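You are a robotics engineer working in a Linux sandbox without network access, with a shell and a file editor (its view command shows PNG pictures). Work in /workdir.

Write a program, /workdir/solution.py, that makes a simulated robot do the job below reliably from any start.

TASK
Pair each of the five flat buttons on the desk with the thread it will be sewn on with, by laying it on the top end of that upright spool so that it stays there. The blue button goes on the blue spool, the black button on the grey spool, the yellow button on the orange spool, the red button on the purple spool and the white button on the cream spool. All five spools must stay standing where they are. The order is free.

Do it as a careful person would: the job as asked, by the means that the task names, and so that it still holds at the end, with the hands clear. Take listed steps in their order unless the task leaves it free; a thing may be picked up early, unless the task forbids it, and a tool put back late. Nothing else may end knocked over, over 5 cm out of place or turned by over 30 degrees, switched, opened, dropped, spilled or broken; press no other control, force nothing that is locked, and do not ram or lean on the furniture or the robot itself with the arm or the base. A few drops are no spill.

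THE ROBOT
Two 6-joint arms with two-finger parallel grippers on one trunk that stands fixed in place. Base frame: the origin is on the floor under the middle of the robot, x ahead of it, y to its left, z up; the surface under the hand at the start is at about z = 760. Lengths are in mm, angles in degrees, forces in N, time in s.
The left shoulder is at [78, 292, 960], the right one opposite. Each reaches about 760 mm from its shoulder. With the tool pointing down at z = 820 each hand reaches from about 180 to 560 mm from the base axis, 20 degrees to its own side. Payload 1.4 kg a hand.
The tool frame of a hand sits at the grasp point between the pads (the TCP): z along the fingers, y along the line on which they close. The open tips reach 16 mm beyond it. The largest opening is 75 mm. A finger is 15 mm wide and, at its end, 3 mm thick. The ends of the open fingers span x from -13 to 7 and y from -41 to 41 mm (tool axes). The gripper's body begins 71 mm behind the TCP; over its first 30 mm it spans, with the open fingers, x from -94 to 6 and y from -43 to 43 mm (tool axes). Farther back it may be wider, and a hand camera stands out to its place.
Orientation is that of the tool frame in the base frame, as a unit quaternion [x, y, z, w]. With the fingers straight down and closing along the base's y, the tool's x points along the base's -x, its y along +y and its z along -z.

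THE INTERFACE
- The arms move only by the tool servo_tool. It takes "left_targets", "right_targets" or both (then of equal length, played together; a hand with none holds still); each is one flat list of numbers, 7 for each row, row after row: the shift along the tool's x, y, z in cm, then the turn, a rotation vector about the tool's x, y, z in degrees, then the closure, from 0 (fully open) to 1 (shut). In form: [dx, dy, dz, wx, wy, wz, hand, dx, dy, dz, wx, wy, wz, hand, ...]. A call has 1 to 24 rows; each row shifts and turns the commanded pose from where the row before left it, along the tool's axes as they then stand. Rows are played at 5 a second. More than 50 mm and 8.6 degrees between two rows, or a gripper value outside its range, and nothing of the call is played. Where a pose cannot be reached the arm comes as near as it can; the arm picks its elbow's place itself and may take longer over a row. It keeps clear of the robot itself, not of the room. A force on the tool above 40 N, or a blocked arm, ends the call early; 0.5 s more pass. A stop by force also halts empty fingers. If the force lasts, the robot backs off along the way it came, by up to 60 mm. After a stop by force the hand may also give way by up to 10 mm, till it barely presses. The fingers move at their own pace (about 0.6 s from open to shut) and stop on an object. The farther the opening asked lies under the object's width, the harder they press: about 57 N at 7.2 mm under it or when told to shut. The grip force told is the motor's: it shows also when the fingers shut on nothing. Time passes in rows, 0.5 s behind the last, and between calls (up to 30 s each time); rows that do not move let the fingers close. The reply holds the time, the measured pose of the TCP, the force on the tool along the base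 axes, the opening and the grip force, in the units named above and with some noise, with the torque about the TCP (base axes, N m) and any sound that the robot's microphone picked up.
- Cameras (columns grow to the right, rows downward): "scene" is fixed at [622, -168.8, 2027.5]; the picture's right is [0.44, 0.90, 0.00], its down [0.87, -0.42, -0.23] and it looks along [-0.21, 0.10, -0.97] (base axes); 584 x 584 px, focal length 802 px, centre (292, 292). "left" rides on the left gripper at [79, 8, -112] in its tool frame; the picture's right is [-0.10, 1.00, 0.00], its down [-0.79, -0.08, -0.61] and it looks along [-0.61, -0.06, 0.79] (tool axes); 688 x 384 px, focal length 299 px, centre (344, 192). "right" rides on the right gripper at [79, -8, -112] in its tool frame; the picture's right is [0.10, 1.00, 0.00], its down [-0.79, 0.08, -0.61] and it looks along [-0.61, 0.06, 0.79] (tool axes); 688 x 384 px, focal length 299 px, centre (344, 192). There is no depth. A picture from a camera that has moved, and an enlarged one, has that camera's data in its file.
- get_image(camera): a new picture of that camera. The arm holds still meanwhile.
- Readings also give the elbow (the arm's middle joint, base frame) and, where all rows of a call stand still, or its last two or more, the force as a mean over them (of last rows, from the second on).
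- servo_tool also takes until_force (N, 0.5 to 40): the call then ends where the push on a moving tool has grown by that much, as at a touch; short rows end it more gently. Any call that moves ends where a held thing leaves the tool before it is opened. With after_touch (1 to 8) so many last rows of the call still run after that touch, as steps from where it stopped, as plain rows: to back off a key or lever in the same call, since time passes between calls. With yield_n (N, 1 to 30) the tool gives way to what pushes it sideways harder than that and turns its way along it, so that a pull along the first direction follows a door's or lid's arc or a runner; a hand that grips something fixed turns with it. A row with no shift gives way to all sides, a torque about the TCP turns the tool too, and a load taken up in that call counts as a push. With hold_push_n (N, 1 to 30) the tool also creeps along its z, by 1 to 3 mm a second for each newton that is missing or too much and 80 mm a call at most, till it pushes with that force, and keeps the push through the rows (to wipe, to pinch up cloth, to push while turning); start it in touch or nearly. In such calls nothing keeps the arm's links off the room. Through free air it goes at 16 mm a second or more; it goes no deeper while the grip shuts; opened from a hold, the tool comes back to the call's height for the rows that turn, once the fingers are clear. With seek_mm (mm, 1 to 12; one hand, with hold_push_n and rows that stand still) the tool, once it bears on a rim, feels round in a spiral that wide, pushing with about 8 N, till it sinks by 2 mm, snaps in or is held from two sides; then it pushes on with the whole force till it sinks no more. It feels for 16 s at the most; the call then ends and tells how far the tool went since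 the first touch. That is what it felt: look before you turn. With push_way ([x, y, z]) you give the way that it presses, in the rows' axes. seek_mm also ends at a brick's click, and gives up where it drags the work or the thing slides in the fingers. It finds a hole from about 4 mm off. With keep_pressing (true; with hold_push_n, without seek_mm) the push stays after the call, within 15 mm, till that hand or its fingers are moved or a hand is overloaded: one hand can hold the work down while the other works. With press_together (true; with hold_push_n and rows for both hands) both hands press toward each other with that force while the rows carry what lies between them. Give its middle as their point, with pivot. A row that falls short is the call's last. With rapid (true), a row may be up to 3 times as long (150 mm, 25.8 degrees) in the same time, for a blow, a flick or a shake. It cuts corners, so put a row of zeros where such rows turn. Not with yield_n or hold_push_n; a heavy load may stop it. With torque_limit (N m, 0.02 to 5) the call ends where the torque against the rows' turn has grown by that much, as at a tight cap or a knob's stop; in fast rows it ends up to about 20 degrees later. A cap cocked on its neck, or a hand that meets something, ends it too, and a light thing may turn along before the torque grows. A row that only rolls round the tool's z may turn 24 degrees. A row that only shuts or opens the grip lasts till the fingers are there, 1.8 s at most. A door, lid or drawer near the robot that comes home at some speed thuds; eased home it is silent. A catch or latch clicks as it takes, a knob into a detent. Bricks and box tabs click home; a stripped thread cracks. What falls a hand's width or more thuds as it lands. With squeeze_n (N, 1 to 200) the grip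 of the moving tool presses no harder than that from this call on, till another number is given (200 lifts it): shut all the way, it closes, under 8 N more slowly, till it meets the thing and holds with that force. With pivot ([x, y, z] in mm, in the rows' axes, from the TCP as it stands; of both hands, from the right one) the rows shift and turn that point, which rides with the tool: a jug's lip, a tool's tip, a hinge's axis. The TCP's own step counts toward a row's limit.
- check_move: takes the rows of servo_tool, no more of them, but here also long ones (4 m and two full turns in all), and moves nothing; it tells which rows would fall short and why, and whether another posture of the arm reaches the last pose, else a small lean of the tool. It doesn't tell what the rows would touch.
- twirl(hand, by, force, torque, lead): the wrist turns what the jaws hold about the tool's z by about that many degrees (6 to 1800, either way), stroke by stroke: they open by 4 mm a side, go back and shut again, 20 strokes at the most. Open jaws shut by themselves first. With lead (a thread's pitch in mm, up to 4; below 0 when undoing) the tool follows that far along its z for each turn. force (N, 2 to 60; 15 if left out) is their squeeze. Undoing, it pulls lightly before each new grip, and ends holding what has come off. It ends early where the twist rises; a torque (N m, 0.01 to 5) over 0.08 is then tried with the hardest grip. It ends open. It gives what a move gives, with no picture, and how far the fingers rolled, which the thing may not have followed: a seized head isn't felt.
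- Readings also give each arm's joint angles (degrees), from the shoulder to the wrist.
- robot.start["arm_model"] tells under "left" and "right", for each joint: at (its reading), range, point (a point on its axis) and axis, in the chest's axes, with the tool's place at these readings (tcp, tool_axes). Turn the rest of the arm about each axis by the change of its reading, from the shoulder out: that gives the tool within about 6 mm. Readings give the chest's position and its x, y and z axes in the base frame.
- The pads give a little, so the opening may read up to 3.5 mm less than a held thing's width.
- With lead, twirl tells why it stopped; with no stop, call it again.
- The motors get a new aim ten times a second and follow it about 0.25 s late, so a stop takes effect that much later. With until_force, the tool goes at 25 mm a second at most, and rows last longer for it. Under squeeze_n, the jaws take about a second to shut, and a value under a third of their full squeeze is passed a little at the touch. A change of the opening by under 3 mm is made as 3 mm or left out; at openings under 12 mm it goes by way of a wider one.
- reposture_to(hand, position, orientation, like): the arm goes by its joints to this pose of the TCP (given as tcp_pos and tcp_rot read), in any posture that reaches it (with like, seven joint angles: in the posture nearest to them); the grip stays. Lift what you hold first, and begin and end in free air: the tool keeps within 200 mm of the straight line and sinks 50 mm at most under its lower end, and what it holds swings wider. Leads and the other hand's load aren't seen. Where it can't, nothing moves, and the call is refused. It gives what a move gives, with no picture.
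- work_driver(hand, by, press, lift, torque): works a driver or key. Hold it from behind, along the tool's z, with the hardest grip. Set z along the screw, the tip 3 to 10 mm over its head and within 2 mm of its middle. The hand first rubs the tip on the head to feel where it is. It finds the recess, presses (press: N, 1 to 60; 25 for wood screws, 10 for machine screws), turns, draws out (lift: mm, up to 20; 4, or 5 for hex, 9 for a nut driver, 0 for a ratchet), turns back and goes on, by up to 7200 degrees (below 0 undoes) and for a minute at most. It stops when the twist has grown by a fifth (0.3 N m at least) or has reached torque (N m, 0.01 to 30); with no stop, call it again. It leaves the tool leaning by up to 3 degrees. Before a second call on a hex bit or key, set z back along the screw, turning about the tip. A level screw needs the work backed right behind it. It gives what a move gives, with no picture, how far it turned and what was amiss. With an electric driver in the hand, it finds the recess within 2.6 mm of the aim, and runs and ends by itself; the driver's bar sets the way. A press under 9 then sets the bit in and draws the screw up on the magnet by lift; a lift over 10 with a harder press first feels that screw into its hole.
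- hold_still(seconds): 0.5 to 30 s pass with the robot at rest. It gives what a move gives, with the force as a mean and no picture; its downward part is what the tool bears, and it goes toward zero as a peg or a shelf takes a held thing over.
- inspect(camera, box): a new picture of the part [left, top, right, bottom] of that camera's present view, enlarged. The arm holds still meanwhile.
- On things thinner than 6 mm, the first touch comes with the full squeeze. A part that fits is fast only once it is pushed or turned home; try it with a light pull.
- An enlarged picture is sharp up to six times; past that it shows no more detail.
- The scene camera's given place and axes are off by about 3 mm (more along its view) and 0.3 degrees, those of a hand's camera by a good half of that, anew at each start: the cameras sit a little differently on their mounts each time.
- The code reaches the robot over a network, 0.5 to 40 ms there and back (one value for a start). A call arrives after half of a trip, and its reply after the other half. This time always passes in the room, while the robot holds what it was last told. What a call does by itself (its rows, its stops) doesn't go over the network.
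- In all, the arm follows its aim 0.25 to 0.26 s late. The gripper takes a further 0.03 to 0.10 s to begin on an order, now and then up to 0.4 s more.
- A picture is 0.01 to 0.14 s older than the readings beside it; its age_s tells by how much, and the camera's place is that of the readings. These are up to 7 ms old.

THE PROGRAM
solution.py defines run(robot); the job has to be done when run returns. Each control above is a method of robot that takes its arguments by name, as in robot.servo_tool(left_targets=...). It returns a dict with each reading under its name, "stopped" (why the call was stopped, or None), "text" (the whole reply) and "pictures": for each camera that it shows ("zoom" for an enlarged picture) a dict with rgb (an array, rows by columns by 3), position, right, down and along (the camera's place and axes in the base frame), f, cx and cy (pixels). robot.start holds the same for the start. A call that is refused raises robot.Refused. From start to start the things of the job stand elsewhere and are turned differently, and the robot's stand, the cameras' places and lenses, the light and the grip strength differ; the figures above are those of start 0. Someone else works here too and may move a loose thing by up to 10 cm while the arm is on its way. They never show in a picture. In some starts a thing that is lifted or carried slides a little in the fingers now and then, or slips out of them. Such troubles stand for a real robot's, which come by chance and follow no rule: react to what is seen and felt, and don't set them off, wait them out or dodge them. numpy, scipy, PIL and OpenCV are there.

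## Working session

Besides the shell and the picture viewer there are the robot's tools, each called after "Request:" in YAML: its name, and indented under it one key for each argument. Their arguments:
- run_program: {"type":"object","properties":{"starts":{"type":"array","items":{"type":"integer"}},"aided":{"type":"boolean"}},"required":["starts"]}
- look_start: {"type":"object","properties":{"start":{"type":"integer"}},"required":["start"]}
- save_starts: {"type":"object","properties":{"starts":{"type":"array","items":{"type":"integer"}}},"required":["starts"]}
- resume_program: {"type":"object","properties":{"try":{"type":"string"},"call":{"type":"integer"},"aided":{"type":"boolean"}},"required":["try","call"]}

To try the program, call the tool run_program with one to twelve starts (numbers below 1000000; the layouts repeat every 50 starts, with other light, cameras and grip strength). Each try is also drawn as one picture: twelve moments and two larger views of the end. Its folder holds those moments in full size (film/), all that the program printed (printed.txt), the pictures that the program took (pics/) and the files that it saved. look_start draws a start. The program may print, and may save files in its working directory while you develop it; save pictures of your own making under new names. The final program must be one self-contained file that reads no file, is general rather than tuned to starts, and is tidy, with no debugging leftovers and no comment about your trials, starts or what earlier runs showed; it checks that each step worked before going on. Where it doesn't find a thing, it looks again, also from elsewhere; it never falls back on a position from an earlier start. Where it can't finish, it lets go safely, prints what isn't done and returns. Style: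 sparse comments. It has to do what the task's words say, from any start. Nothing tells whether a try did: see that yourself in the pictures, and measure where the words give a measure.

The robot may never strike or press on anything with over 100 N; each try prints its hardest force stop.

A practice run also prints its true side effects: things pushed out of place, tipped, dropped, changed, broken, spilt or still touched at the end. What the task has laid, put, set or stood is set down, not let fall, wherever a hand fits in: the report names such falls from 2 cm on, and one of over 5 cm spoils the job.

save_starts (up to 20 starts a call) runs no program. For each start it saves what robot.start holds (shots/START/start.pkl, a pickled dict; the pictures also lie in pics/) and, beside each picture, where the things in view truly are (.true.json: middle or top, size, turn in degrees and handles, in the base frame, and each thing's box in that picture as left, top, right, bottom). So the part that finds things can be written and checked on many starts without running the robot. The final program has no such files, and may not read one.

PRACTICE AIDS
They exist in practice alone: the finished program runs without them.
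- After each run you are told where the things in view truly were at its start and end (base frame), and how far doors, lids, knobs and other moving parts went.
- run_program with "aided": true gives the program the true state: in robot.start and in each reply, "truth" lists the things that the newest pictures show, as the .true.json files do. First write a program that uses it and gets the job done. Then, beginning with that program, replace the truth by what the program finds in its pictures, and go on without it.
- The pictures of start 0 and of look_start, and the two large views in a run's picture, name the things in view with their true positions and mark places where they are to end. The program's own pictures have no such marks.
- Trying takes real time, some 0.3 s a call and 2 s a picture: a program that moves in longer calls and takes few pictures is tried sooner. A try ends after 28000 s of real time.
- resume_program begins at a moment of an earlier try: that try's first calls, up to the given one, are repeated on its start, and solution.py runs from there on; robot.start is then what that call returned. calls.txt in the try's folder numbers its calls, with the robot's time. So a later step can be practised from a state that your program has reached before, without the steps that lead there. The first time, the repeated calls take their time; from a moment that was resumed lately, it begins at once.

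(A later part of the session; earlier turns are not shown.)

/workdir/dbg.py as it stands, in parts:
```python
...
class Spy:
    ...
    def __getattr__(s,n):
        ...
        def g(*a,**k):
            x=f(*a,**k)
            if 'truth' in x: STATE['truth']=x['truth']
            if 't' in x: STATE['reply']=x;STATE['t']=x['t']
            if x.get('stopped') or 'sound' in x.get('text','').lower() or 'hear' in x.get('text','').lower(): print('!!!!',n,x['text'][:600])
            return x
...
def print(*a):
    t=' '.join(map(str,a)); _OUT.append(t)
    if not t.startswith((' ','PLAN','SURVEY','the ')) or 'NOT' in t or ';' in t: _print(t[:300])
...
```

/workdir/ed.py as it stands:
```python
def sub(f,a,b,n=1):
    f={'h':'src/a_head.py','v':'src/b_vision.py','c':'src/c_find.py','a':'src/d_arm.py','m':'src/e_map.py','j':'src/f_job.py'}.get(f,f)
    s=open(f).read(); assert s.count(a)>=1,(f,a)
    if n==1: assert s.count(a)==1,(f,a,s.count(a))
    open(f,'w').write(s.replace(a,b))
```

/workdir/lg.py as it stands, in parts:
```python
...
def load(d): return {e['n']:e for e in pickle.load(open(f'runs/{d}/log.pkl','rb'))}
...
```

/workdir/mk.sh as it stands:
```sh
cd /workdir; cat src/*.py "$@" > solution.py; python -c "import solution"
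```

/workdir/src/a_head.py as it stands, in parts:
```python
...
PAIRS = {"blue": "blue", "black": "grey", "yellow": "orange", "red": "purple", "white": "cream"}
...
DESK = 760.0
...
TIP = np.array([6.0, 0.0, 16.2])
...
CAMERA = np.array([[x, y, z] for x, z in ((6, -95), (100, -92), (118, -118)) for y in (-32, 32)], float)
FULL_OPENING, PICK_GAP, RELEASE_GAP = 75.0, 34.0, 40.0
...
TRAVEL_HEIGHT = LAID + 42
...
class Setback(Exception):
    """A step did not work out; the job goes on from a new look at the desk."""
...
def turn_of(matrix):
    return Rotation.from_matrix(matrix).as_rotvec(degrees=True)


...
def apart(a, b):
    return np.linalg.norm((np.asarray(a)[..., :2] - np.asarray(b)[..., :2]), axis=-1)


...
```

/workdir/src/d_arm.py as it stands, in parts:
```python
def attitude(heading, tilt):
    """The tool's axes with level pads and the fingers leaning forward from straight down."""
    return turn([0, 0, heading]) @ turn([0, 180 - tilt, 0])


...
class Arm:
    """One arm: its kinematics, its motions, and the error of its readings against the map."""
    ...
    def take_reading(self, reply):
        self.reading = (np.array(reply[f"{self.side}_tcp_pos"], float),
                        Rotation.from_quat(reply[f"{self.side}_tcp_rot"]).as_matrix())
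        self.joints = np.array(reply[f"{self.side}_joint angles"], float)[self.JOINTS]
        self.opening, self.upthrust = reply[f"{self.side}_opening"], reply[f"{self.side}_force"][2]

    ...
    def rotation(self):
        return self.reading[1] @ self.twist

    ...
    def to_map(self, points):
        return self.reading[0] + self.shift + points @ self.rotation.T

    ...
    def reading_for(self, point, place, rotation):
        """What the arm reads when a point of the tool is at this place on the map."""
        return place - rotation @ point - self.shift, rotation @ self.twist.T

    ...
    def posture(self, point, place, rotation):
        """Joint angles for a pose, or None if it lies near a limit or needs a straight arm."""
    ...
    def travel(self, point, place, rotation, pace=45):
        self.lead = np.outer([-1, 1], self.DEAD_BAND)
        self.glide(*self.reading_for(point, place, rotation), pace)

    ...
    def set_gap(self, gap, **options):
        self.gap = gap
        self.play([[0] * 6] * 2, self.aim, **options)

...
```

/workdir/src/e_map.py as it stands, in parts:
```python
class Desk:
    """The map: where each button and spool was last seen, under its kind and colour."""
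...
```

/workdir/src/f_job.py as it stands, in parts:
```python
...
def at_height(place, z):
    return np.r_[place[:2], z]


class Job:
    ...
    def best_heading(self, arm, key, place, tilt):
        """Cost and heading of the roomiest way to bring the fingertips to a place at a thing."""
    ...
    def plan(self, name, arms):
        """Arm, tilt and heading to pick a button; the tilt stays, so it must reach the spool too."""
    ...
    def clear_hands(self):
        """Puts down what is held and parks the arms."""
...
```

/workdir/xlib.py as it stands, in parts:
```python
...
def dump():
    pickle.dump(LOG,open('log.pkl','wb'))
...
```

```bash
cd /workdir && python - <<'E'
from ed import sub
sub('a','''    def play(self, rows, aim, **options):''','''    def reaches(self, place, rotation):
        """Whether the fingertips can come down at a place, with some room left before the robot's trunk."""
        above = at_height(place, TRAVEL_HEIGHT)
        if any(self.posture(TIP, spot, rotation) is None for spot in (above, place)):
            return False
        poses = [self.aim] + [self.reading_for(TIP, spot, rotation) for spot in (above, place - [12, 0, 12])]
        rows = [[*r0.T @ (p - p0) / 10, *turn_of(r0.T @ r)] for (p0, r0), (p, r) in zip(poses, poses[1:])]
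        return "row 2: the arm would meet" not in self.robot.check_move(**self.targets(rows))["text"]

    def targets(self, rows):
        closure = np.clip(1 - self.gap / FULL_OPENING, 0, 1)
        return {f"{self.side}_targets": [float(value) for row in rows for value in (*row, closure)]}

    def play(self, rows, aim, **options):''')
sub('a','''        closure = float(np.clip(1 - self.gap / FULL_OPENING, 0, 1))
        targets = [float(value) for row in rows for value in (*row, closure)]
        before = self.reading
        reply = self.robot.servo_tool(**{f"{self.side}_targets": targets}, **options)
        self.take_reading(reply)
        self.aim, self.parked = self.reading if reply["stopped"] else aim, False
''','''        before = self.reading
        reply = self.robot.servo_tool(**self.targets(rows), **options)
        self.take_reading(reply)
        self.aim, self.parked = aim, False
        if reply["stopped"] or "out of reach" in reply["text"]:
            self.aim, self.adrift = self.reading, True
''')
sub('a','''        if reply["stopped"]:
            raise Setback(f"the {self.side} arm was stopped: {reply['stopped']}")
''','''        if reply["stopped"] or np.linalg.norm(self.aim[0] - aim[0]) > 20:
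            raise Setback(f"the {self.side} arm did not get there: {reply['stopped'] or 'out of reach'}")
''')
sub('a','''        self.parked = self.calibrated = False
''','''        self.adrift = False  # a move fell short, so the commanded pose is known only roughly
        self.parked = self.calibrated = False
''')
sub('a','''            self.parked = True
''','''            self.parked = True
            if self.adrift:
                self.take_reading(self.robot.reposture_to(
                    hand=self.side, position=self.aim[0].tolist(), like=np.insert(self.joints, 2, 0).tolist(),
                    orientation=Rotation.from_matrix(self.aim[1]).as_quat().tolist()))
                self.adrift = False
''')
sub('j','''            if all(arm.posture(TIP, at_height(place, z), attitude(heading, tilt)) is not None
                   for z in (TRAVEL_HEIGHT, place[2])):
''','''            if arm.reaches(place, attitude(heading, tilt)):
''')
sub('j','''def at_height(place, z):
    return np.r_[place[:2], z]


''','')
sub('h','''def square(place, half):''','''def at_height(place, z):
    return np.r_[place[:2], z]


def square(place, half):''')
sub('j','(12, 18, 6, 24, 30, 36, 42)','(12, 18, 6, 24, 0, 30, 36, 42)')
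sub('j','min(1.4 / np.tan(np.radians(2 * tilt)), 4)','1.4 / max(np.tan(np.radians(2 * tilt)), 0.35)')
E
cat > t24.py <<'E'
import pickle,json,glob,sys
exec(''.join(open(f).read() for f in sorted(glob.glob('src/*.py'))))
from multiprocessing import Pool
class R:
    Refused=ValueError
def reaches(self,place,rotation):
    above = at_height(place, TRAVEL_HEIGHT)
    if any(self.posture(TIP, spot, rotation) is None for spot in (above, place)): return False
    P=place-[12,0,12]+(CAMERA-TIP)@rotation.T
    return not np.any((P[:,0]<146)&(P[:,2]<885))
Arm.reaches=reaches
def one(a):
    st,seed=a
    rg=np.random.default_rng(seed*100+st)
    r=R(); r.start=pickle.load(open(f'shots/{st}/start.pkl','rb'))
    T=json.load(open(glob.glob(f'shots/{st}/pics/*scene*.true.json')[0])); T=T if isinstance(T,list) else T['things']
    j=Job(r)
    j.desk.survey=None
    P=pickle.load(open('places.pkl','rb'))[st]
    j.desk.places=dict(P)
    name=list(PAIRS)[seed%5]; k=('button',name)
    if seed>=5:
        for _ in range(100):
            a=rg.uniform(0,6.28); q=P[k]+rg.uniform(40,100)*np.array([np.cos(a),np.sin(a),0])
            if min(apart(q,p) for kk,p in P.items() if kk!=k)>35: break
        j.desk.places[k]=q
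    try: arm,t,h=j.plan(name,j.arms); return st,seed,name,t,j.desk.places[k],P['spool',PAIRS[name]]
    except Setback: return st,seed,name,None,j.desk.places[k],P['spool',PAIRS[name]]
if __name__=='__main__':
    PL={}
    for d in sorted(glob.glob('runs/01[1235]_start*')):
        L=pickle.load(open(d+'/log.pkl','rb')); st=int(d.split('start')[1])%50
        if len(L[0]['places'])==10: PL[st]=L[0]['places']
    pickle.dump(PL,open('places.pkl','wb')); print(len(PL))
    with Pool() as p: res=p.map(one,[(s,k) for s in PL for k in range(25)])
    import collections
    print(collections.Counter(r[3] for r in res if r[1]<5)); print(collections.Counter(r[3] for r in res if r[1]>=5))
    for r in res:
        if r[3] is None: print(r[:3],r[4][:2].round(),r[5][:2].round())
E
nproc; time OMP_NUM_THREADS=1 python t24.py
```

```text
2
30
Counter({12: 80, 18: 31, 24: 17, 30: 11, 36: 4, 42: 4, 0: 3})
Counter({12: 316, 18: 128, 24: 46, 6: 34, 30: 32, 42: 15, 36: 15, 0: 13, None: 1})
(2, 6, 'black') [ 476. -179.] [ 506. -152.]
real	1m20.871s
user	2m33.401s
sys	0m0.530s
```

```bash
cd /workdir && python - <<'E'
from ed import sub
sub('dbg.py',"""if x.get('stopped') or 'sound'""","""if n!='check_move' and 'out of reach' in x.get('text',''): print('!!!! short',STATE['t'],[l for l in x['text'].split('\\n') if 'out of reach' in l][0][55:])
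            if x.get('stopped') or 'sound'""")
E
sh mk.sh dbg.py
```

```text
(no output)
```

Request:
run_program:
  starts: [22,68,29,67]
  aided: true

```text
start 22: the program ran to its end; ended at 265 s after 317 calls; force stops 0; side effects: none; picture: runs/018_start22/film.png
truly, at the start (base frame, mm): button middle [275.0, -224.0, 762.0], turned -36.0 degrees; thread spool middle [386.0, -241.0, 789.0], turned 136.0 degrees; button middle [330.0, -127.0, 762.0], turned 155.0 degrees; thread spool middle [404.0, -162.0, 789.0], turned -134.0 degrees; button middle [297.0, -47.0, 762.0], turned 8.0 degrees; thread spool middle [468.0, -3.0, 789.0], turned 137.0 degrees; button middle [326.0, 149.0, 762.0], turned -100.0 degrees; thread spool middle [451.0, 191.0, 789.0], turned -120.0 degrees; button middle [308.0, 249.0, 762.0], turned -21.0 degrees; thread spool middle [415.0, 286.0, 789.0], turned -172.0 degrees; sewing thread middle [585.0, -268.0, 760.0]; pair of shorts middle [667.0, -46.0, 766.0], its own corners [[589.0, 87.0, 761.0], [575.0, 91.0, 761.0], [605.0, -271.0, 762.0], [555.0, -148.0, 762.0]], 56% lying open
truly, at the end (base frame, mm): button middle [385.0, -242.0, 820.0], turned -42.0 degrees; thread spool middle [386.0, -241.0, 789.0], turned 136.0 degrees; button middle [403.0, -163.0, 820.0], turned 140.0 degrees; thread spool middle [404.0, -162.0, 789.0], turned -134.0 degrees; button middle [468.0, -4.0, 820.0], turned -3.0 degrees; thread spool middle [468.0, -3.0, 789.0], turned 137.0 degrees; button middle [450.0, 191.0, 820.0], turned -90.0 degrees; thread spool middle [451.0, 191.0, 789.0], turned -120.0 degrees; button middle [414.0, 285.0, 820.0], turned -13.0 degrees; thread spool middle [415.0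, 286.0, 789.0], turned -172.0 degrees; wrist strap middle [576.0, -430.0, 762.0]; charging cable plug middle [625.0, -448.0, 763.0], turned -54.0 degrees
end real 311 t 261.7

start 68: the program ran to its end; ended at 291 s after 348 calls; force stops 0; side effects: none; picture: runs/018_start68/film.png
truly, at the start (base frame, mm): button middle [282.0, -302.0, 762.0], turned -43.0 degrees; thread spool middle [467.0, -254.0, 789.0], turned 45.0 degrees; button middle [337.0, -192.0, 762.0], turned -23.0 degrees; thread spool middle [444.0, -149.0, 789.0], turned -63.0 degrees; button middle [389.0, -107.0, 762.0], turned -49.0 degrees; thread spool middle [510.0, -73.0, 789.0], turned 104.0 degrees; button middle [319.0, 85.0, 762.0], turned -139.0 degrees; thread spool middle [454.0, 103.0, 789.0], turned -26.0 degrees; button middle [414.0, 192.0, 762.0], turned 45.0 degrees; thread spool middle [474.0, 202.0, 789.0], turned 49.0 degrees; sewing thread middle [585.0, -318.0, 760.0]; pair of shorts middle [667.0, -96.0, 766.0], its own corners [[589.0, 37.0, 761.0], [575.0, 41.0, 761.0], [605.0, -321.0, 762.0], [555.0, -197.0, 762.0]], 56% lying open; wrist strap middle [576.0, -480.0, 762.0]; charging cable plug middle [625.0, -498.0, 763.0], turned -54.0 degrees
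truly, at the end (base frame, mm): button middle [466.0, -254.0, 820.0], turned -40.0 degrees; thread spool middle [467.0, -254.0, 789.0], turned 45.0 degrees; button middle [444.0, -149.0, 820.0], turned -23.0 degrees; thread spool middle [444.0, -149.0, 789.0], turned -63.0 degrees; button middle [510.0, -73.0, 820.0], turned -67.0 degrees; thread spool middle [510.0, -73.0, 789.0], turned 104.0 degrees; button middle [453.0, 105.0, 820.0], turned -132.0 degrees; thread spool middle [454.0, 103.0, 789.0], turned -26.0 degrees; button middle [474.0, 202.0, 820.0], turned 40.0 degrees; thread spool middle [474.0, 202.0, 789.0], turned 49.0 degrees; wrist strap middle [576.0, -480.0, 762.0]
end real 347 t 285.7

start 29: the program ran to its end; ended at 284 s after 318 calls; force stops 0; side effects: none; picture: runs/018_start29/film.png
truly, at the start (base frame, mm): button middle [369.0, -292.0, 762.0], turned -159.0 degrees; thread spool middle [477.0, -310.0, 789.0], turned 133.0 degrees; button middle [383.0, -206.0, 762.0], turned -72.0 degrees; thread spool middle [498.0, -185.0, 789.0], turned -32.0 degrees; button middle [352.0, -104.0, 762.0], turned -138.0 degrees; thread spool middle [545.0, -105.0, 789.0], turned 149.0 degrees; button middle [334.0, 64.0, 762.0], turned -150.0 degrees; thread spool middle [498.0, 126.0, 789.0], turned -53.0 degrees; button middle [439.0, 212.0, 762.0], turned 35.0 degrees; thread spool middle [470.0, 213.0, 789.0], turned -16.0 degrees; sewing thread middle [635.0, -318.0, 760.0]
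truly, at the end (base frame, mm): button middle [479.0, -311.0, 820.0], turned -156.0 degrees; thread spool middle [477.0, -310.0, 789.0], turned 133.0 degrees; button middle [498.0, -185.0, 820.0], turned -72.0 degrees; thread spool middle [498.0, -185.0, 789.0], turned -32.0 degrees; button middle [545.0, -106.0, 820.0], turned -145.0 degrees; thread spool middle [545.0, -105.0, 789.0], turned 149.0 degrees; button middle [498.0, 126.0, 820.0], turned -139.0 degrees; thread spool middle [498.0, 126.0, 789.0], turned -53.0 degrees; button middle [471.0, 212.0, 820.0], turned 27.0 degrees; thread spool middle [470.0, 213.0, 789.0], turned -16.0 degrees
end real 342 t 279.4

start 67: the program ran to its end; ended at 279 s after 312 calls; force stops 0; side effects: none; picture: runs/018_start67/film.png
truly, at the start (base frame, mm): button middle [314.0, -326.0, 762.0], turned 8.0 degrees; thread spool middle [521.0, -301.0, 789.0], turned 169.0 degrees; button middle [410.0, -239.0, 762.0], turned -81.0 degrees; thread spool middle [513.0, -197.0, 789.0], turned 142.0 degrees; button middle [329.0, -148.0, 762.0], turned -149.0 degrees; thread spool middle [542.0, -80.0, 789.0], turned 175.0 degrees; button middle [433.0, 43.0, 762.0], turned 149.0 degrees; thread spool middle [533.0, 49.0, 789.0], turned 168.0 degrees; button middle [406.0, 191.0, 762.0], turned 108.0 degrees; thread spool middle [456.0, 169.0, 789.0], turned 32.0 degrees; sewing thread middle [635.0, -368.0, 760.0]
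truly, at the end (base frame, mm): button middle [521.0, -301.0, 820.0], turned 11.0 degrees; thread spool middle [521.0, -301.0, 789.0], turned 169.0 degrees; button middle [513.0, -197.0, 820.0], turned -79.0 degrees; thread spool middle [513.0, -197.0, 789.0], turned 142.0 degrees; button middle [543.0, -81.0, 820.0], turned -152.0 degrees; thread spool middle [542.0, -80.0, 789.0], turned 175.0 degrees; button middle [533.0, 50.0, 820.0], turned 153.0 degrees; thread spool middle [533.0, 49.0, 789.0], turned 168.0 degrees; button middle [456.0, 169.0, 820.0], turned 108.0 degrees; thread spool middle [456.0, 169.0, 789.0], turned 32.0 degrees; wrist strap middle [626.0, -530.0, 762.0]
end real 340 t 273.7
```

```bash
cd /workdir && python - <<'E'
from ed import sub
sub('j','''        """Puts down what is held and parks the arms."""''','''        """Puts down what is held and parks the arms; tells whether the hands are empty."""''')
sub('j','''                    print(setback)

''','''                    print(setback)
        return not any(arm.holding for arm in self.arms)

''')
sub('j','''    while True:
        job.clear_hands()
        job.desk.survey()
''','''    while job.clear_hands():
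        job.desk.survey()
''')
E
cat > inj.py <<'E'


# ---- fault injection
INJ={}
_lower=Job.lower_onto
def lower_onto(self,arm,key):
    name=arm.grip[0][1]; n=INJ[name]=INJ.get(name,0)+1
    rg=np.random.default_rng(int(abs(self.desk.places[key][0])*100))
    if name=='blue' and n==1:
        tip=arm.to_map(TIP); f=rg.uniform(0.2,0.8)
        arm.travel(TIP,at_height(tip+f*(self.desk.places[key]-tip),TRAVEL_HEIGHT),arm.rotation)
        arm.set_gap(30); arm.gap=0; print('INJ drop at',arm.to_map(TIP))
    if name=='black' and n<=5:
        if n==1: _lower(self,arm,key)
        raise Setback('INJ refuse')
    if name=='yellow' and n==1:
        a=rg.uniform(1.5,4.8); self.desk.places[key]=self.desk.places[key]+rg.uniform(30,100)*np.array([np.cos(a),np.sin(a),0]); print('INJ spool map moved to',self.desk.places[key])
    _lower(self,arm,key)
Job.lower_onto=lower_onto
_survey=Desk.survey
def survey(self):
    _survey(self)
    k=('button','red')
    if not INJ.get('red'):
        self.places.pop(k,None); self.lost.add(k)
Desk.survey=survey
_plan=Job.plan
def plan(self,name,arms):
    r=_plan(self,name,arms)
    if name=='white' and not INJ.get('short'):
        INJ['short']=1; arm=r[0]
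        arm.travel(TIP,np.array([260,arm.outward*400,870]),attitude(0,24))
        arm.travel(TIP,np.array([260,arm.outward*400,790]),attitude(0,24))
    if name in('white','red'):
        for tilt in((0,6) if name=='white' else (6,)):
            c,h=self.best_heading(r[0],('button',name),at_height(self.desk.places['button',name],DESK),tilt)
            if c<100 and self.best_heading(r[0],('spool',PAIRS[name]),self.desk.places['spool',PAIRS[name]],tilt)[0]<100:
                print('INJ tilt',name,tilt); print('PLAN',name,r[0].side,tilt,round(h)); return r[0],tilt,h
    return r
Job.plan=plan
E
sh mk.sh dbg.py inj.py
```

```text
(no output)
```

Request:
run_program:
  starts: [72,60,59,62]
  aided: true

```text
start 72: the program ran to its end; ended at 428 s after 477 calls; force stops 0; side effects: button was dropped, not set down; picture: runs/019_start72/film.png
truly, at the start (base frame, mm): button middle [275.0, -224.0, 762.0], turned -36.0 degrees; thread spool middle [386.0, -241.0, 789.0], turned 136.0 degrees; button middle [330.0, -127.0, 762.0], turned 155.0 degrees; thread spool middle [404.0, -162.0, 789.0], turned -134.0 degrees; button middle [297.0, -47.0, 762.0], turned 8.0 degrees; thread spool middle [468.0, -3.0, 789.0], turned 137.0 degrees; button middle [326.0, 149.0, 762.0], turned -100.0 degrees; thread spool middle [451.0, 191.0, 789.0], turned -120.0 degrees; button middle [308.0, 249.0, 762.0], turned -21.0 degrees; thread spool middle [415.0, 286.0, 789.0], turned -172.0 degrees; sewing thread middle [585.0, -268.0, 760.0]; pair of shorts middle [667.0, -46.0, 766.0], its own corners [[589.0, 87.0, 761.0], [575.0, 91.0, 761.0], [605.0, -271.0, 762.0], [555.0, -148.0, 762.0]], 56% lying open
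truly, at the end (base frame, mm): button middle [388.0, -240.0, 820.0], turned -22.0 degrees; thread spool middle [386.0, -241.0, 789.0], turned 136.0 degrees; button middle [404.0, -162.0, 820.0], turned 140.0 degrees; thread spool middle [404.0, -162.0, 789.0], turned -134.0 degrees; button middle [467.0, -4.0, 820.0], turned 0.0 degrees; thread spool middle [468.0, -3.0, 789.0], turned 137.0 degrees; button middle [449.0, 191.0, 820.0], turned -91.0 degrees; thread spool middle [451.0, 191.0, 789.0], turned -120.0 degrees; button middle [415.0, 286.0, 820.0], turned -15.0 degrees; thread spool middle [415.0, 286.0, 789.0], turned -172.0 degrees; wrist strap middle [576.0, -430.0, 762.0]
!!!! servo_tool t: 42.0
left_tcp_pos: [228.9, 503.6, 977.0]
left_tcp_rot: [-0.423, 0.906, 0.003, 0.0]
left_force: [-0.2, -1.4, -1.2]
left_mean force: [-0.82, -1.38, -0.7]
left_ft_torque: [0.02, -0.01, 0.03]
left_opening: 75.0
left_finger_force: 0.1
left_joint angles: [-50.2, 7.8, 0.0, 96.9, 75.2, 90
INJ drop at [ 354.8 -242.3  862.6]
blue button: the fingers do not hold the button by its rim
INJ refuse; coming in again
INJ refuse; coming in again
INJ refuse; coming in again
INJ refuse; coming in again
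black button: INJ refuse
INJ spool map moved to [439.2  23.  818. ]
the orange spool has moved; coming in again
INJ tilt red 6
INJ tilt red 6
INJ tilt white 0
INJ tilt white 0
end real 505 t 422.8

start 60: the program ran to its end; ended at 592 s after 638 calls; force stops 0; side effects: button tipped; button was dropped, not set down; button was dropped, not set down; picture: runs/019_start60/film.png
truly, at the start (base frame, mm): button middle [433.0, -279.0, 762.0], turned -23.0 degrees; thread spool middle [510.0, -260.0, 789.0], turned -90.0 degrees; button middle [434.0, -183.0, 762.0], turned 155.0 degrees; thread spool middle [472.0, -121.0, 789.0], turned 163.0 degrees; button middle [400.0, -100.0, 762.0], turned -90.0 degrees; thread spool middle [555.0, -14.0, 789.0], turned 68.0 degrees; button middle [356.0, 98.0, 762.0], turned 43.0 degrees; thread spool middle [500.0, 80.0, 789.0], turned -90.0 degrees; button middle [374.0, 164.0, 762.0], turned 126.0 degrees; thread spool middle [492.0, 225.0, 789.0], turned 20.0 degrees; wrist strap middle [626.0, -480.0, 762.0]
truly, at the end (base frame, mm): button middle [510.0, -259.0, 820.0], turned -39.0 degrees; thread spool middle [510.0, -260.0, 789.0], turned -90.0 degrees; button middle [470.0, -121.0, 820.0], turned -10.0 degrees; thread spool middle [472.0, -121.0, 789.0], turned 163.0 degrees; button middle [556.0, -14.0, 820.0], turned -84.0 degrees; thread spool middle [555.0, -14.0, 789.0], turned 68.0 degrees; button middle [498.0, 78.0, 820.0], turned 103.0 degrees; thread spool middle [500.0, 80.0, 789.0], turned -90.0 degrees; button middle [491.0, 225.0, 820.0], turned 149.0 degrees; thread spool middle [492.0, 225.0, 789.0], turned 20.0 degrees
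!!!! servo_tool t: 40.4
left_tcp_pos: [226.2, 504.4, 977.9]
left_tcp_rot: [-0.423, 0.906, 0.006, 0.002]
left_force: [0.0, -1.9, 0.2]
left_mean force: [-0.76, -1.88, -0.74]
left_ft_torque: [0.04, 0.04, 0.05]
left_opening: 75.0
left_finger_force: 0.0
left_joint angles: [-50.5, 7.2, 0.0, 97.3, 75.0, 90
INJ drop at [ 466.7 -269.   863.5]
blue button: the fingers do not hold the button by its rim
INJ refuse; coming in again
INJ refuse; coming in again
INJ refuse; coming in again
INJ refuse; coming in again
black button: INJ refuse
yellow button: the yellow button is not where it was
INJ tilt red 6
INJ tilt red 6
INJ tilt white 0
INJ tilt white 0
!!!! servo_tool t: 429.7
left_tcp_pos: [223.9, 503.5, 974.3]
left_tcp_rot: [-0.426, 0.904, -0.009, -0.017]
left_force: [-1.3, 0.3, 0.3]
left_mean force: [-0.79, -1.04, -0.41]
left_ft_torque: [-0.01, -0.02, 0.01]
left_opening: 74.8
left_finger_force: 0.0
left_joint angles: [-51.1, 9.2, 0.0, 96.3, 76.
black button: the right arm did not get there: stopped in row 5 (right hand): the held thing left the tool; the commanded pose is now the measured one
INJ spool map moved to [555.4 -97.5 818. ]
the orange spool has moved; coming in again
end real 685 t 587.0

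start 59: the program ran to its end; ended at 281 s after 258 calls; force stops 0; side effects: button is still touched; button was dropped, not set down; picture: runs/019_start59/film.png
truly, at the start (base frame, mm): button middle [324.0, -286.0, 762.0], turned 59.0 degrees; thread spool middle [479.0, -292.0, 789.0], turned 41.0 degrees; button middle [350.0, -173.0, 762.0], turned -14.0 degrees; thread spool middle [486.0, -204.0, 789.0], turned 36.0 degrees; button middle [402.0, -151.0, 762.0], turned -10.0 degrees; thread spool middle [539.0, -112.0, 789.0], turned 69.0 degrees; button middle [392.0, 60.0, 762.0], turned 133.0 degrees; thread spool middle [502.0, 69.0, 789.0], turned -110.0 degrees; button middle [315.0, 211.0, 762.0], turned -36.0 degrees; thread spool middle [484.0, 207.0, 789.0], turned 25.0 degrees; sewing thread middle [635.0, -318.0, 760.0]; wrist strap middle [626.0, -480.0, 762.0]; pair of shorts middle [717.0, -96.0, 766.0], its own corners [[639.0, 37.0, 761.0], [625.0, 41.0, 761.0], [655.0, -321.0, 762.0], [605.0, -198.0, 762.0]], 56% lying open
truly, at the end (base frame, mm): button middle [400.0, -285.0, 762.0], turned 59.0 degrees; thread spool middle [479.0, -292.0, 789.0], turned 41.0 degrees; button middle [350.0, -174.0, 762.0], turned -13.0 degrees; thread spool middle [486.0, -204.0, 789.0], turned 36.0 degrees; button middle [356.0, -125.0, 762.0], turned -12.0 degrees; thread spool middle [539.0, -112.0, 789.0], turned 69.0 degrees; button middle [497.0, 70.0, 826.0], turned 56.0 degrees; thread spool middle [501.0, 67.0, 789.0], turned -111.0 degrees; button middle [315.0, 211.0, 762.0], turned -36.0 degrees; thread spool middle [484.0, 207.0, 789.0], turned 25.0 degrees; pair of shorts middle [717.0, -96.0,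 766.0], its own corners [[639.0, 37.0, 761.0], [625.0, 41.0, 761.0], [655.0, -321.0, 762.0], [605.0, -198.0, 762.0]], 56% lying open; sewing thread middle [635.0, -318.0, 760.0]; wrist strap middle [626.0, -480.0, 762.0]
!!!! servo_tool t: 40.4
left_tcp_pos: [228.2, 505.6, 976.9]
left_tcp_rot: [-0.421, 0.907, 0.003, 0.002]
left_force: [-1.2, -1.9, -1.1]
left_mean force: [-1.42, -1.59, -1.06]
left_ft_torque: [0.06, 0.04, 0.0]
left_opening: 75.0
left_finger_force: 0.0
left_joint angles: [-50.5, 7.9, 0.0, 96.8, 75.0, 9
INJ drop at [ 391.7 -286.9  861.2]
blue button: the fingers do not hold the button by its rim
INJ refuse; coming in again
INJ refuse; coming in again
INJ refuse; coming in again
INJ refuse; coming in again
black button: INJ refuse
yellow button: the yellow button has moved
INJ tilt red 6
INJ tilt red 6
the purple spool is not where it was; coming in again
the purple spool is not where it was; coming in again
red button: the left arm cannot reach [500.  74. 862.]
the blue button is NOT on the blue spool
the black button is NOT on the grey spool
the yellow button is NOT on the orange spool
the red button is NOT on the purple spool
the white button is NOT on the cream spool
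end real 339 t 280.3

start 62: the program ran to its end; ended at 466 s after 493 calls; force stops 0; side effects: button was dropped, not set down; picture: runs/019_start62/film.png
truly, at the start (base frame, mm): button middle [337.0, -227.0, 762.0], turned 28.0 degrees; thread spool middle [420.0, -240.0, 789.0], turned -110.0 degrees; button middle [376.0, -136.0, 762.0], turned -35.0 degrees; thread spool middle [432.0, -167.0, 789.0], turned 33.0 degrees; button middle [397.0, -67.0, 762.0], turned 7.0 degrees; thread spool middle [483.0, 25.0, 789.0], turned 135.0 degrees; button middle [299.0, 138.0, 762.0], turned -86.0 degrees; thread spool middle [433.0, 115.0, 789.0], turned 128.0 degrees; button middle [294.0, 287.0, 762.0], turned -108.0 degrees; thread spool middle [443.0, 199.0, 789.0], turned -119.0 degrees; sewing thread middle [585.0, -268.0, 760.0]; pair of shorts middle [667.0, -46.0, 766.0], its own corners [[589.0, 87.0, 761.0], [575.0, 91.0, 761.0], [605.0, -271.0, 762.0], [555.0, -147.0, 762.0]], 56% lying open; wrist strap middle [576.0, -430.0, 762.0]
truly, at the end (base frame, mm): button middle [421.0, -241.0, 820.0], turned 34.0 degrees; thread spool middle [420.0, -240.0, 789.0], turned -110.0 degrees; button middle [431.0, -168.0, 820.0], turned -70.0 degrees; thread spool middle [432.0, -167.0, 789.0], turned 33.0 degrees; button middle [482.0, 24.0, 820.0], turned 16.0 degrees; thread spool middle [483.0, 25.0, 789.0], turned 135.0 degrees; button middle [431.0, 115.0, 820.0], turned -76.0 degrees; thread spool middle [433.0, 115.0, 789.0], turned 128.0 degrees; button middle [444.0, 199.0, 820.0], turned -115.0 degrees; thread spool middle [443.0, 199.0, 789.0], turned -119.0 degrees; wrist strap middle [576.0, -430.0,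 762.0]
!!!! servo_tool t: 39.9
left_tcp_pos: [228.6, 503.4, 977.4]
left_tcp_rot: [-0.423, 0.906, 0.0, 0.002]
left_force: [-1.5, -1.9, -0.5]
left_mean force: [-0.76, -1.6, -0.12]
left_ft_torque: [-0.03, 0.05, -0.03]
left_opening: 75.0
left_finger_force: 0.1
left_joint angles: [-50.3, 7.6, 0.0, 97.0, 75.1, 8
INJ drop at [ 383.2 -238.4  862.2]
blue button: the fingers do not hold the button by its rim
INJ refuse; coming in again
INJ refuse; coming in again
INJ refuse; coming in again
INJ refuse; coming in again
black button: INJ refuse
INJ spool map moved to [450.6 -17.2 818. ]
the orange spool has moved; coming in again
INJ tilt red 6
INJ tilt red 6
red button: the red button is not where it was
INJ tilt white 0
INJ tilt white 0
INJ tilt red 6
INJ tilt red 6
end real 539 t 462.4
```

```bash
cd /workdir && grep -n "PLAN red" runs/019_start59/log.txt; awk '/PLAN red/{f=1} f' runs/019_start59/log.txt | cut -c1-190 | sed -n 1,175p
```

```text
337:PLAN red left 18 -21 real 253
339:PLAN red left 6 -21
348:PLAN red left 18 -21 real 258
350:PLAN red left 6 -21
PLAN red left 18 -21 real 253
INJ tilt red 6
PLAN red left 6 -21
  travel left to [306.   97.7 869.9] miss[ 0.7 -0.5 -2.1] t=219.7
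   #51 OUT cream spool [501.6 216.5 804.3] lean[-2.  4.] sup[97 70 75 75] vis[100 100 100 100] m0.46 col[4 2 9] mv[0. 0.]
   #51 ok  purple spool [502.3  72.1 813.9] lean[ 0.1 -1. ] sup[72 75 94 78] vis[100 100 100 100] m0.55 col[-31  23 -54] mv[0.9 0.8]
   #51 ok  yellow button [ 352.3 -129.7  754.3] lean[-2.8 -0.4] sup[100] vis[100] m0.69 col[ 52  15 138] mv[-0.3  0. ]
   #51 ok  red button [390.7  64.8 757.8] lean[-0.6  0.1] sup[96] vis[100] m0.61 col[ 22 106 -10] mv[-0.7 -0.7]
   #51 dshift[ 2.5 -0.2  1. ] dtw[-0.3  0.6 -0.7] shift[-5.7 -3.1  2.7] sd[2.1 1.7 2.  0.4 0.7 0.4]
   #52 ok  cream spool [487.8 208.9 814.6] lean[ 0.5 -1.5] sup[97 91 84 78] vis[100 100 100 100] m0.49 col[ 3  2 10] mv[1.9 0.5]
   #52 dshift[-5.  -2.7 -1.3] dtw[ 0.1 -0.9  1.1] shift[-10.7  -5.7   1.4] sd[1.3 1.3 1.  0.2 0.4 0.3]
PLAN red left 18 -21 real 258
INJ tilt red 6
PLAN red left 6 -21
  travel left to [389.2  64.4 861.9] miss[-1.9 -0.8  2.1] t=223.2
  step to [389.2  64.4 841.9] miss[ 0.4 -0.6  2.3] rot[-0.5 -0.4  0.2] F[-0.4, 1.3, 0.3]
   #53 ok  cream spool [480.5 209.3 817.9] lean[ 0.3 -0.5] sup[95 75 79 78] vis[100 100 100 100] m0.48 col[9 2 9] mv[0.7 0.1]
   #53 ok  red button [387.8  63.3 759.9] lean[-0.   0.4] sup[95] vis[100] m0.61 col[ 19 162  -2] mv[-1.4 -0. ]
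   #53 ok  yellow button [ 348.  -125.3  761.8] lean[ 0.3 -0.7] sup[84] vis[100] m0.59 col[ 49  17 137] mv[ 0.5 -0.1]
   #53 dshift[ 0.9  0.8 -0.6] dtw[-0.1 -0.1 -0.1] shift[-9.9 -5.   0.7] sd[1.1 1.1 0.7 0.3 0.5 0.3]
  step to [387.9  64.4 829.9] miss[-0.4  0.8 -0.2] rot[ 0.3  0.3 -0. ] F[0.1, 0.8, 1.0]
   #54 ok  red button [386.6  63.  763.5] lean[ 0.8 -1.7] sup[95] vis[100] m0.69 col[ 23 171   3] mv[ 0.  -0.4]
   #54 dshift[ 0.7  1.3 -0.2] dtw[ 0.  0. -0.] shift[-9.1 -3.6  0.6] sd[1.  1.  0.8 0.4 0.5 0.4]
   target in tool [ 7.4 -2.3 82.7] tip z 68.2
  HOME red h=68 None miss[ 0.1  2.2 -0.6]
  step to [387.9  64.  796.9] miss[ 0.1 -0.1  1. ] rot[ 0.  -0.  -0.1] F[0.4, -0.7, 1.2]
   #55 ok  red button [387.3  64.2 762.9] lean[ 0.7 -1.6] sup[98] vis[100] m0.64 col[ 24 175   4] mv[-0.  0.]
   #55 dshift[ 0.1  0.  -0.1] dtw[ 0.  -0.1  0. ] shift[-9.1 -3.6  0.5] sd[1.  1.  1.  0.5 0.6 0.5]
   target in tool [ 5.2  0.2 51. ] tip z 36.5
  HOME red h=35 None miss[-0.  -0.2  0.7]
  step to [387.8  64.  771.9] miss[0.7 0.8 0.2] rot[ 0.  -0.1  0. ] F[-0.3, -0.7, 1.4]
   #56 ok  red button [388.5  65.  762.7] lean[ 0.7 -1.2] sup[96] vis[100] m0.64 col[ 20 177   2] mv[0.2 0.1]
   #56 dshift[-0.8 -0.8 -0.2] dtw[ 0.  -0.1  0. ] shift[-9.9 -4.4  0.2] sd[0.9 0.9 0.9 0.5 0.6 0.5]
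   target in tool [ 1.9  0.6 25.5] tip z 10.7
  HOME red h=10 None miss[-0.7 -0.3 -0.1]
  step to [388.1  64.1 764.9] miss[-0.7  1.  -0.4] rot[ 0.1 -0.1  0. ] F[-1.2, 0.5, 1.4]
  step to [388.1  64.1 761.9] miss[-1.4  1.   1.2] rot[0.4 0.3 0.1] F[-3.9, 2.2, 2.6]
  step to [388.1  64.1 759.4] miss[-1.6  1.1  3.7] rot[0.4 0.3 0.1] F[1.5, -1.0, 4.0]
  step to [388.1  64.1 756.9] miss[-1.5  1.3  6.1] rot[0.4 0.3 0.1] F[-0.2, -1.1, 5.3]
  step to [388.1  64.1 761.8] miss[-1.4  1.   1.3] rot[ 0.2  0.4 -0.3] F[2.2, -1.2, 0.9]
   #57 ok  red button [388.6  64.  761.7] lean[ 0.8 -0.6] sup[95] vis[100] m0.60 col[ 16 176   0] mv[ 0.1 -0.1]
   #57 dshift[-0.3 -0.1  0.1] dtw[ 0.  -0.1  0. ] shift[-10.2  -4.5   0.3] sd[0.9 0.9 0.9 0.6 0.7 0.6]
   target in tool [-0.7  0.2 16.9] tip z 1.9
  step to [386.   64.6 773. ] miss[-0.5  0.6 -2.3] rot[ 0.1 -0.   0.2] F[3.5, -2.8, -1.5]
  step to [388.2  64.  771.9] miss[-1.   0.8  0.2] rot[ 0.3  0.3 -0.2] F[-4.3, 1.5, 1.6]
   #58 ok  red button [388.4  64.6 762.3] lean[ 0.8 -1. ] sup[95] vis[100] m0.64 col[ 21 174   4] mv[0.1 0. ]
   #58 dshift[-0.4 -0.5 -0. ] dtw[ 0.  -0.1  0. ] shift[-10.5  -5.    0.2] sd[0.9 0.9 0.9 0.6 0.7 0.7]
   target in tool [ 0.8  0.4 25.5] tip z 10.6
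  step to [388.3  64.  771.9] miss[-0.2  0.3 -0.2] rot[ 0.2 -0.1 -0.1] F[2.3, -1.6, -1.2]
   #59 ok  red button [387.9  64.3 762.5] lean[ 0.7 -1.2] sup[95] vis[100] m0.67 col[ 22 180   3] mv[-0.  0.]
   #59 dshift[ 0.  -0.1 -0.1] dtw[ 0.  -0.1  0. ] shift[-10.5  -5.    0.2] sd[0.8 0.9 0.8 0.6 0.7 0.7]
   target in tool [ 2.1 -0.4 25.1] tip z 10.4
  HOME red h=10 None miss[-0.1  0.4 -0.4]
  step to [388.2  64.1 764.9] miss[0.3 0.8 0.4] rot[ 0.  -0.   0.1] F[-1.9, 0.4, 2.2]
  step to [388.2  64.1 761.9] miss[-0.2  0.8  0.9] rot[ 0.2  0.1 -0. ] F[0.2, -1.1, 1.8]
  step to [388.2  64.1 759.4] miss[-0.4  0.5  3.3] rot[ 0.2  0.1 -0. ] F[-1.0, 1.1, 3.8]
  step to [388.2  64.1 756.9] miss[-0.4  0.5  5.8] rot[ 0.2  0.1 -0. ] F[-0.2, 0.2, 4.5]
  step to [388.2  64.1 761.5] miss[-0.3  0.8  1.2] rot[ 0.2  0.1 -0. ] F[1.1, -0.3, 1.9]
   #60 ok  red button [387.8  63.7 761.6] lean[ 0.7 -0.7] sup[93] vis[100] m0.62 col[ 17 178   1] mv[-0.1  0.1]
   #60 dshift[0.3 0.4 0.2] dtw[ 0.  -0.1  0. ] shift[-10.2  -4.6   0.3] sd[0.9 0.9 0.8 0.7 0.7 0.8]
   target in tool [ 1.3 -0.9 16.3] tip z 1.5
  gap 0 -> 20.7 force 22.6 
   #61 HELD [ 2.  -0.1 15.2] axis[ -6.3   0.1 -57. ] fit[ 1.6 -0.1 15.9] [-6.9  0.6] open 20.7 sup0.94 m0.60
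  step to [384.6  65.7 861.9] miss[-0.8  2.2 -4.4] rot[0.3 0.3 0. ] F[-0.2, 0.2, -2.1]
   #62 HELD [ 2.1 -0.  15. ] axis[ -6.2   0.2 -57. ] fit[ 1.9 -0.  15.3] [-6.3  0.4] open 20.7 sup0.92 m0.73
  travel left to [496.5  70.8 861.9] miss[0.2 0.2 3.3] t=255.5
   #63 ok  purple spool [492.7  67.5 813.9] lean[-1.  -0.6] sup[58 45 73 68] vis[100 100 100 100] m0.41 col[-44  32 -76] mv[-0.  -0.1]
   #63 OUT yellow button [ 590.6 -133.5  797.1] lean[-1.7  1.7] sup[87] vis[100] m0.41 col[-47   4  81] mv[0. 0.]
   #63 dshift[2.8 3.4 3. ] dtw[-0.6 -0.7 -0. ] shift[-7.4 -1.2  3.4] sd[1.7 2.6 2.6 1.1 1.  3. ]
   #64 LOOKFAIL ('button', 'yellow') button [ 597.4 -138.6  798.1] lean[0.1 2. ] sup[53] vis[100] m0.25 col[-34   3  79]
   #65 HELD [ 2.1  0.  15. ] axis[ -6.3   0.4 -57. ] fit[ 2.  0. 15.] [-6.4  0.7] open 20.7 sup0.92 m0.70
  step to [496.4  70.8 842. ] miss[0.7 1.1 2.5] rot[-0.2 -0.4 -0.1] F[-1.6, -0.1, 1.0]
   #66 OUT purple spool [498.1  70.7 820.3] lean[-0.3 -6.5] sup[100  84  78  83] vis[75 79 85 75] m0.44 col[-68  34 -85] mv[0. 0.]
   #66 dshift[0. 0. 0.] dtw[0. 0. 0.] shift[-7.4 -1.2  3.4] sd[2.1 3.3 2.7 1.1 1.  3. ]
   #66 LOOKFAIL ('spool', 'purple') spool [498.1  70.7 820.3] lean[-0.3 -6.5] sup[100  84  78  83] vis[75 79 85 75] m0.44 col[-68  34 -85]
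   #67 OUT black button [490.   28.3 750.8] lean[0.6 1.8] sup[84] vis[71] m0.45 col[-64  -4   3] mv[0. 0.]
   #67 dshift[0. 0. 0.] dtw[0. 0. 0.] shift[-7.4 -1.2  3.4] sd[2.1 3.3 2.7 1.1 1.  3. ]
the purple spool is not where it was; coming in again
  step to [497.1  75.3 861.9] miss[-0.8  1.7 -7.5] rot[ 0.4  0.6 -0.1] F[10.4, -6.7, 1.3]
  travel left to [410.2  96.5 869.9] miss[-0.7 -0.3 -5. ] t=265.8
   #68 ok  cream spool [488.6 216.5 817.7] lean[-0.9 -0.6] sup[ 79 100  68  81] vis[100 100 100 100] m0.47 col[6 1 9] mv[-0.2  0.6]
   #68 ok  orange spool [ 533.4 -104.6  824.6] lean[0.9 1.4] sup[87 41 92 46] vis[100 100  86  81] m0.46 col[ 6 42 31] mv[ 0.1 -0.5]
   #68 ok  purple spool [501.9  74.8 821.4] lean[-0.8 -0.2] sup[100  38  94  88] vis[54 54 38 53] m0.28 col[-25  20 -58] mv[0.5 0.1]
   #68 ok  yellow button [ 352.7 -133.7  752.1] lean[-2.1  0.9] sup[89] vis[100] m0.64 col[ 46  16 141] mv[-0.3 -0.2]
   #68 dshift[-3.2 -4.9 -3.7] dtw[-0.   0.5  0.2] shift[-10.6  -6.2  -0.4] sd[1.2 1.3 1.  0.3 0.4 0.3]
  travel left to [497.   70.9 861.9] miss[0.9 1.1 2.3] t=271.4
   #69 ok  purple spool [492.9  63.4 811.1] lean[-1.4 -1.3] sup[68 45 70 78] vis[100 100 100 100] m0.42 col[-49  29 -72] mv[-0.  -0.1]
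   #69 OUT yellow button [ 592.8 -135.6  797.4] lean[-1.4  1.7] sup[76] vis[92] m0.37 col[-50   4  83] mv[0. 0.]
   #69 dshift[2.2 6.8 4.9] dtw[-0.7 -1.3 -0.1] shift[-8.4  0.6  4.5] sd[1.8 2.6 2.5 1.2 1.  2.9]
   #70 LOOKFAIL ('button', 'yellow') button [ 598.8 -134.6  803.5] lean[-1.3  0.5] sup[48] vis[100] m0.24 col[-35   3  80]
   #71 HELD [ 2.1  0.  15. ] axis[ -6.3   0.5 -57. ] fit[ 2.   0.  15.1] [-6.3  0.6] open 20.7 sup0.91 m0.70
  step to [496.9  70.7 842. ] miss[2.1 1.  2.5] rot[-0.3 -0.6 -0. ] F[-0.1, 0.4, 1.4]
   #72 OUT purple spool [499.5  71.3 822.4] lean[-0.1 -5.4] sup[100 100  98  87] vis[75 75 84 75] m0.47 col[-72  32 -84] mv[0. 0.]
   #72 dshift[0. 0. 0.] dtw[0. 0. 0.] shift[-8.4  0.6  4.5] sd[2.2 3.3 2.7 1.2 1.1 2.9]
   #72 LOOKFAIL ('spool', 'purple') spool [499.5  71.3 822.4] lean[-0.1 -5.4] sup[100 100  98  87] vis[75 75 84 75] m0.47 col[-72  32 -84]
   #73 ok  purple spool [499.1  70.5 820.8] lean[-0.6 -2.9] sup[64 70 58 73] vis[70 70 84 71] m0.32 col[-72  29 -80] mv[ 0.4 -0.3]
   #73 OUT yellow button [642.6 -80.  740.9] lean[ 0.1 -2.2] sup[79] vis[100] m0.40 col[13  6 75] mv[0. 0.]
   #73 dshift[-2.6  0.9 -1.7] dtw[-0.6 -1.5  0.5] shift[-10.9   1.5   2.8] sd[1.1 1.7 1.8 0.8 0.8 2.8]
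   target in tool [ 3.5  0.2 41.3] tip z 82.6
  HOME purple h=24 None miss[-0.9  1.7  0.4]
   #74 HELD [ 2.1  0.  15. ] axis[ -6.2   0.5 -57. ] fit[ 1.9  0.  15.2] [-6.1  0.7] open 20.7 sup0.92 m0.70
  step to [497.3  70.4 827. ] miss[ -3.    3.6 -13. ] rot[ 1.1  1.7 -0.1] F[8.5, -4.9, -0.5]
   #75 LOOKFAIL ('spool', 'purple') spool [499.4  69.3 811.6] lean[-0.   1.7] sup[ 0  0 20 18] vis[ 0  0 67 34] m0.04 col[3 0 0]
   #76 OUT purple spool [489.7  80.3 810.1] lean[-1.1 -2. ] sup[89 58 58 80] vis[60 50 78 65] m0.24 col[-65  36 -85] mv[0. 0.]
   #76 dshift[0. 0. 0.] dtw[0. 0. 0.] shift[-10.9   1.5   2.8] sd[1.8 2.7 2.1 0.9 0.8 2.9]
   #77 ok  purple spool [501.8  71.4 823.4] lean[ 2.9 -0.2] sup[100   0 100  94] vis[33  0 71 56] m0.28 col[-73  34 -85] mv[ 1.3 -0.8]
   #77 dshift[-2.8 -1.1 -3.4] dtw[ 2.  -0.   1.4] shift[-13.8   0.4  -0.6] sd[0.9 1.2 1.2 0.5 0.4 2.8]
   target in tool [ 4.3 -1.3 20.1] tip z 61.8
  step to [498.6  69.6 827. ] miss[ 1.6  0.9 -0.1] rot[ 0.1 -0.3  0.4] F[-6.7, 3.0, -1.5]
   #78 OUT purple spool [502.3  64.5 819.3] lean[-6.1 -3.1] sup[  0   0 100  88] vis[ 0  0 68 28] m0.20 col[-133   29  -96] mv[0. 0.]
   #78 dshift[0. 0. 0.] dtw[0. 0. 0.] shift[-13.8   0.4  -0.6] sd[1.4 2.2 1.3 0.5 0.4 2.8]
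   #78 LOOKFAIL ('spool', 'purple') spool [502.3  64.5 819.3] lean[-6.1 -3.1] sup[  0   0 100  88] vis[ 0  0 68 28] m0.20 col[-133   29  -96]
   #79 OUT yellow button [650.3 -68.6 744.4] lean[-1.1 -0.8] sup[65] vis[100] m0.39 col[13  5 75] mv[0. 0.]
   #79 dshift[0. 0. 0.] dtw[0. 0. 0.] shift[-13.8   0.4  -0.6] sd[1.4 2.2 1.3 0.5 0.4 2.8]
the purple spool is not where it was; coming in again
red button: the left arm cannot reach [500.  74. 862.]
the left arm cannot reach [500.  74. 862.]
the left arm cannot reach [500.  74. 862.]
the left arm cannot reach [500.  74. 862.]
the blue button is NOT on the blue spool
the black button is NOT on the grey spool
the yellow button is NOT on the orange spool
the red button is NOT on the purple spool
the white button is NOT on the cream spool
end real 339 t 280.3
```

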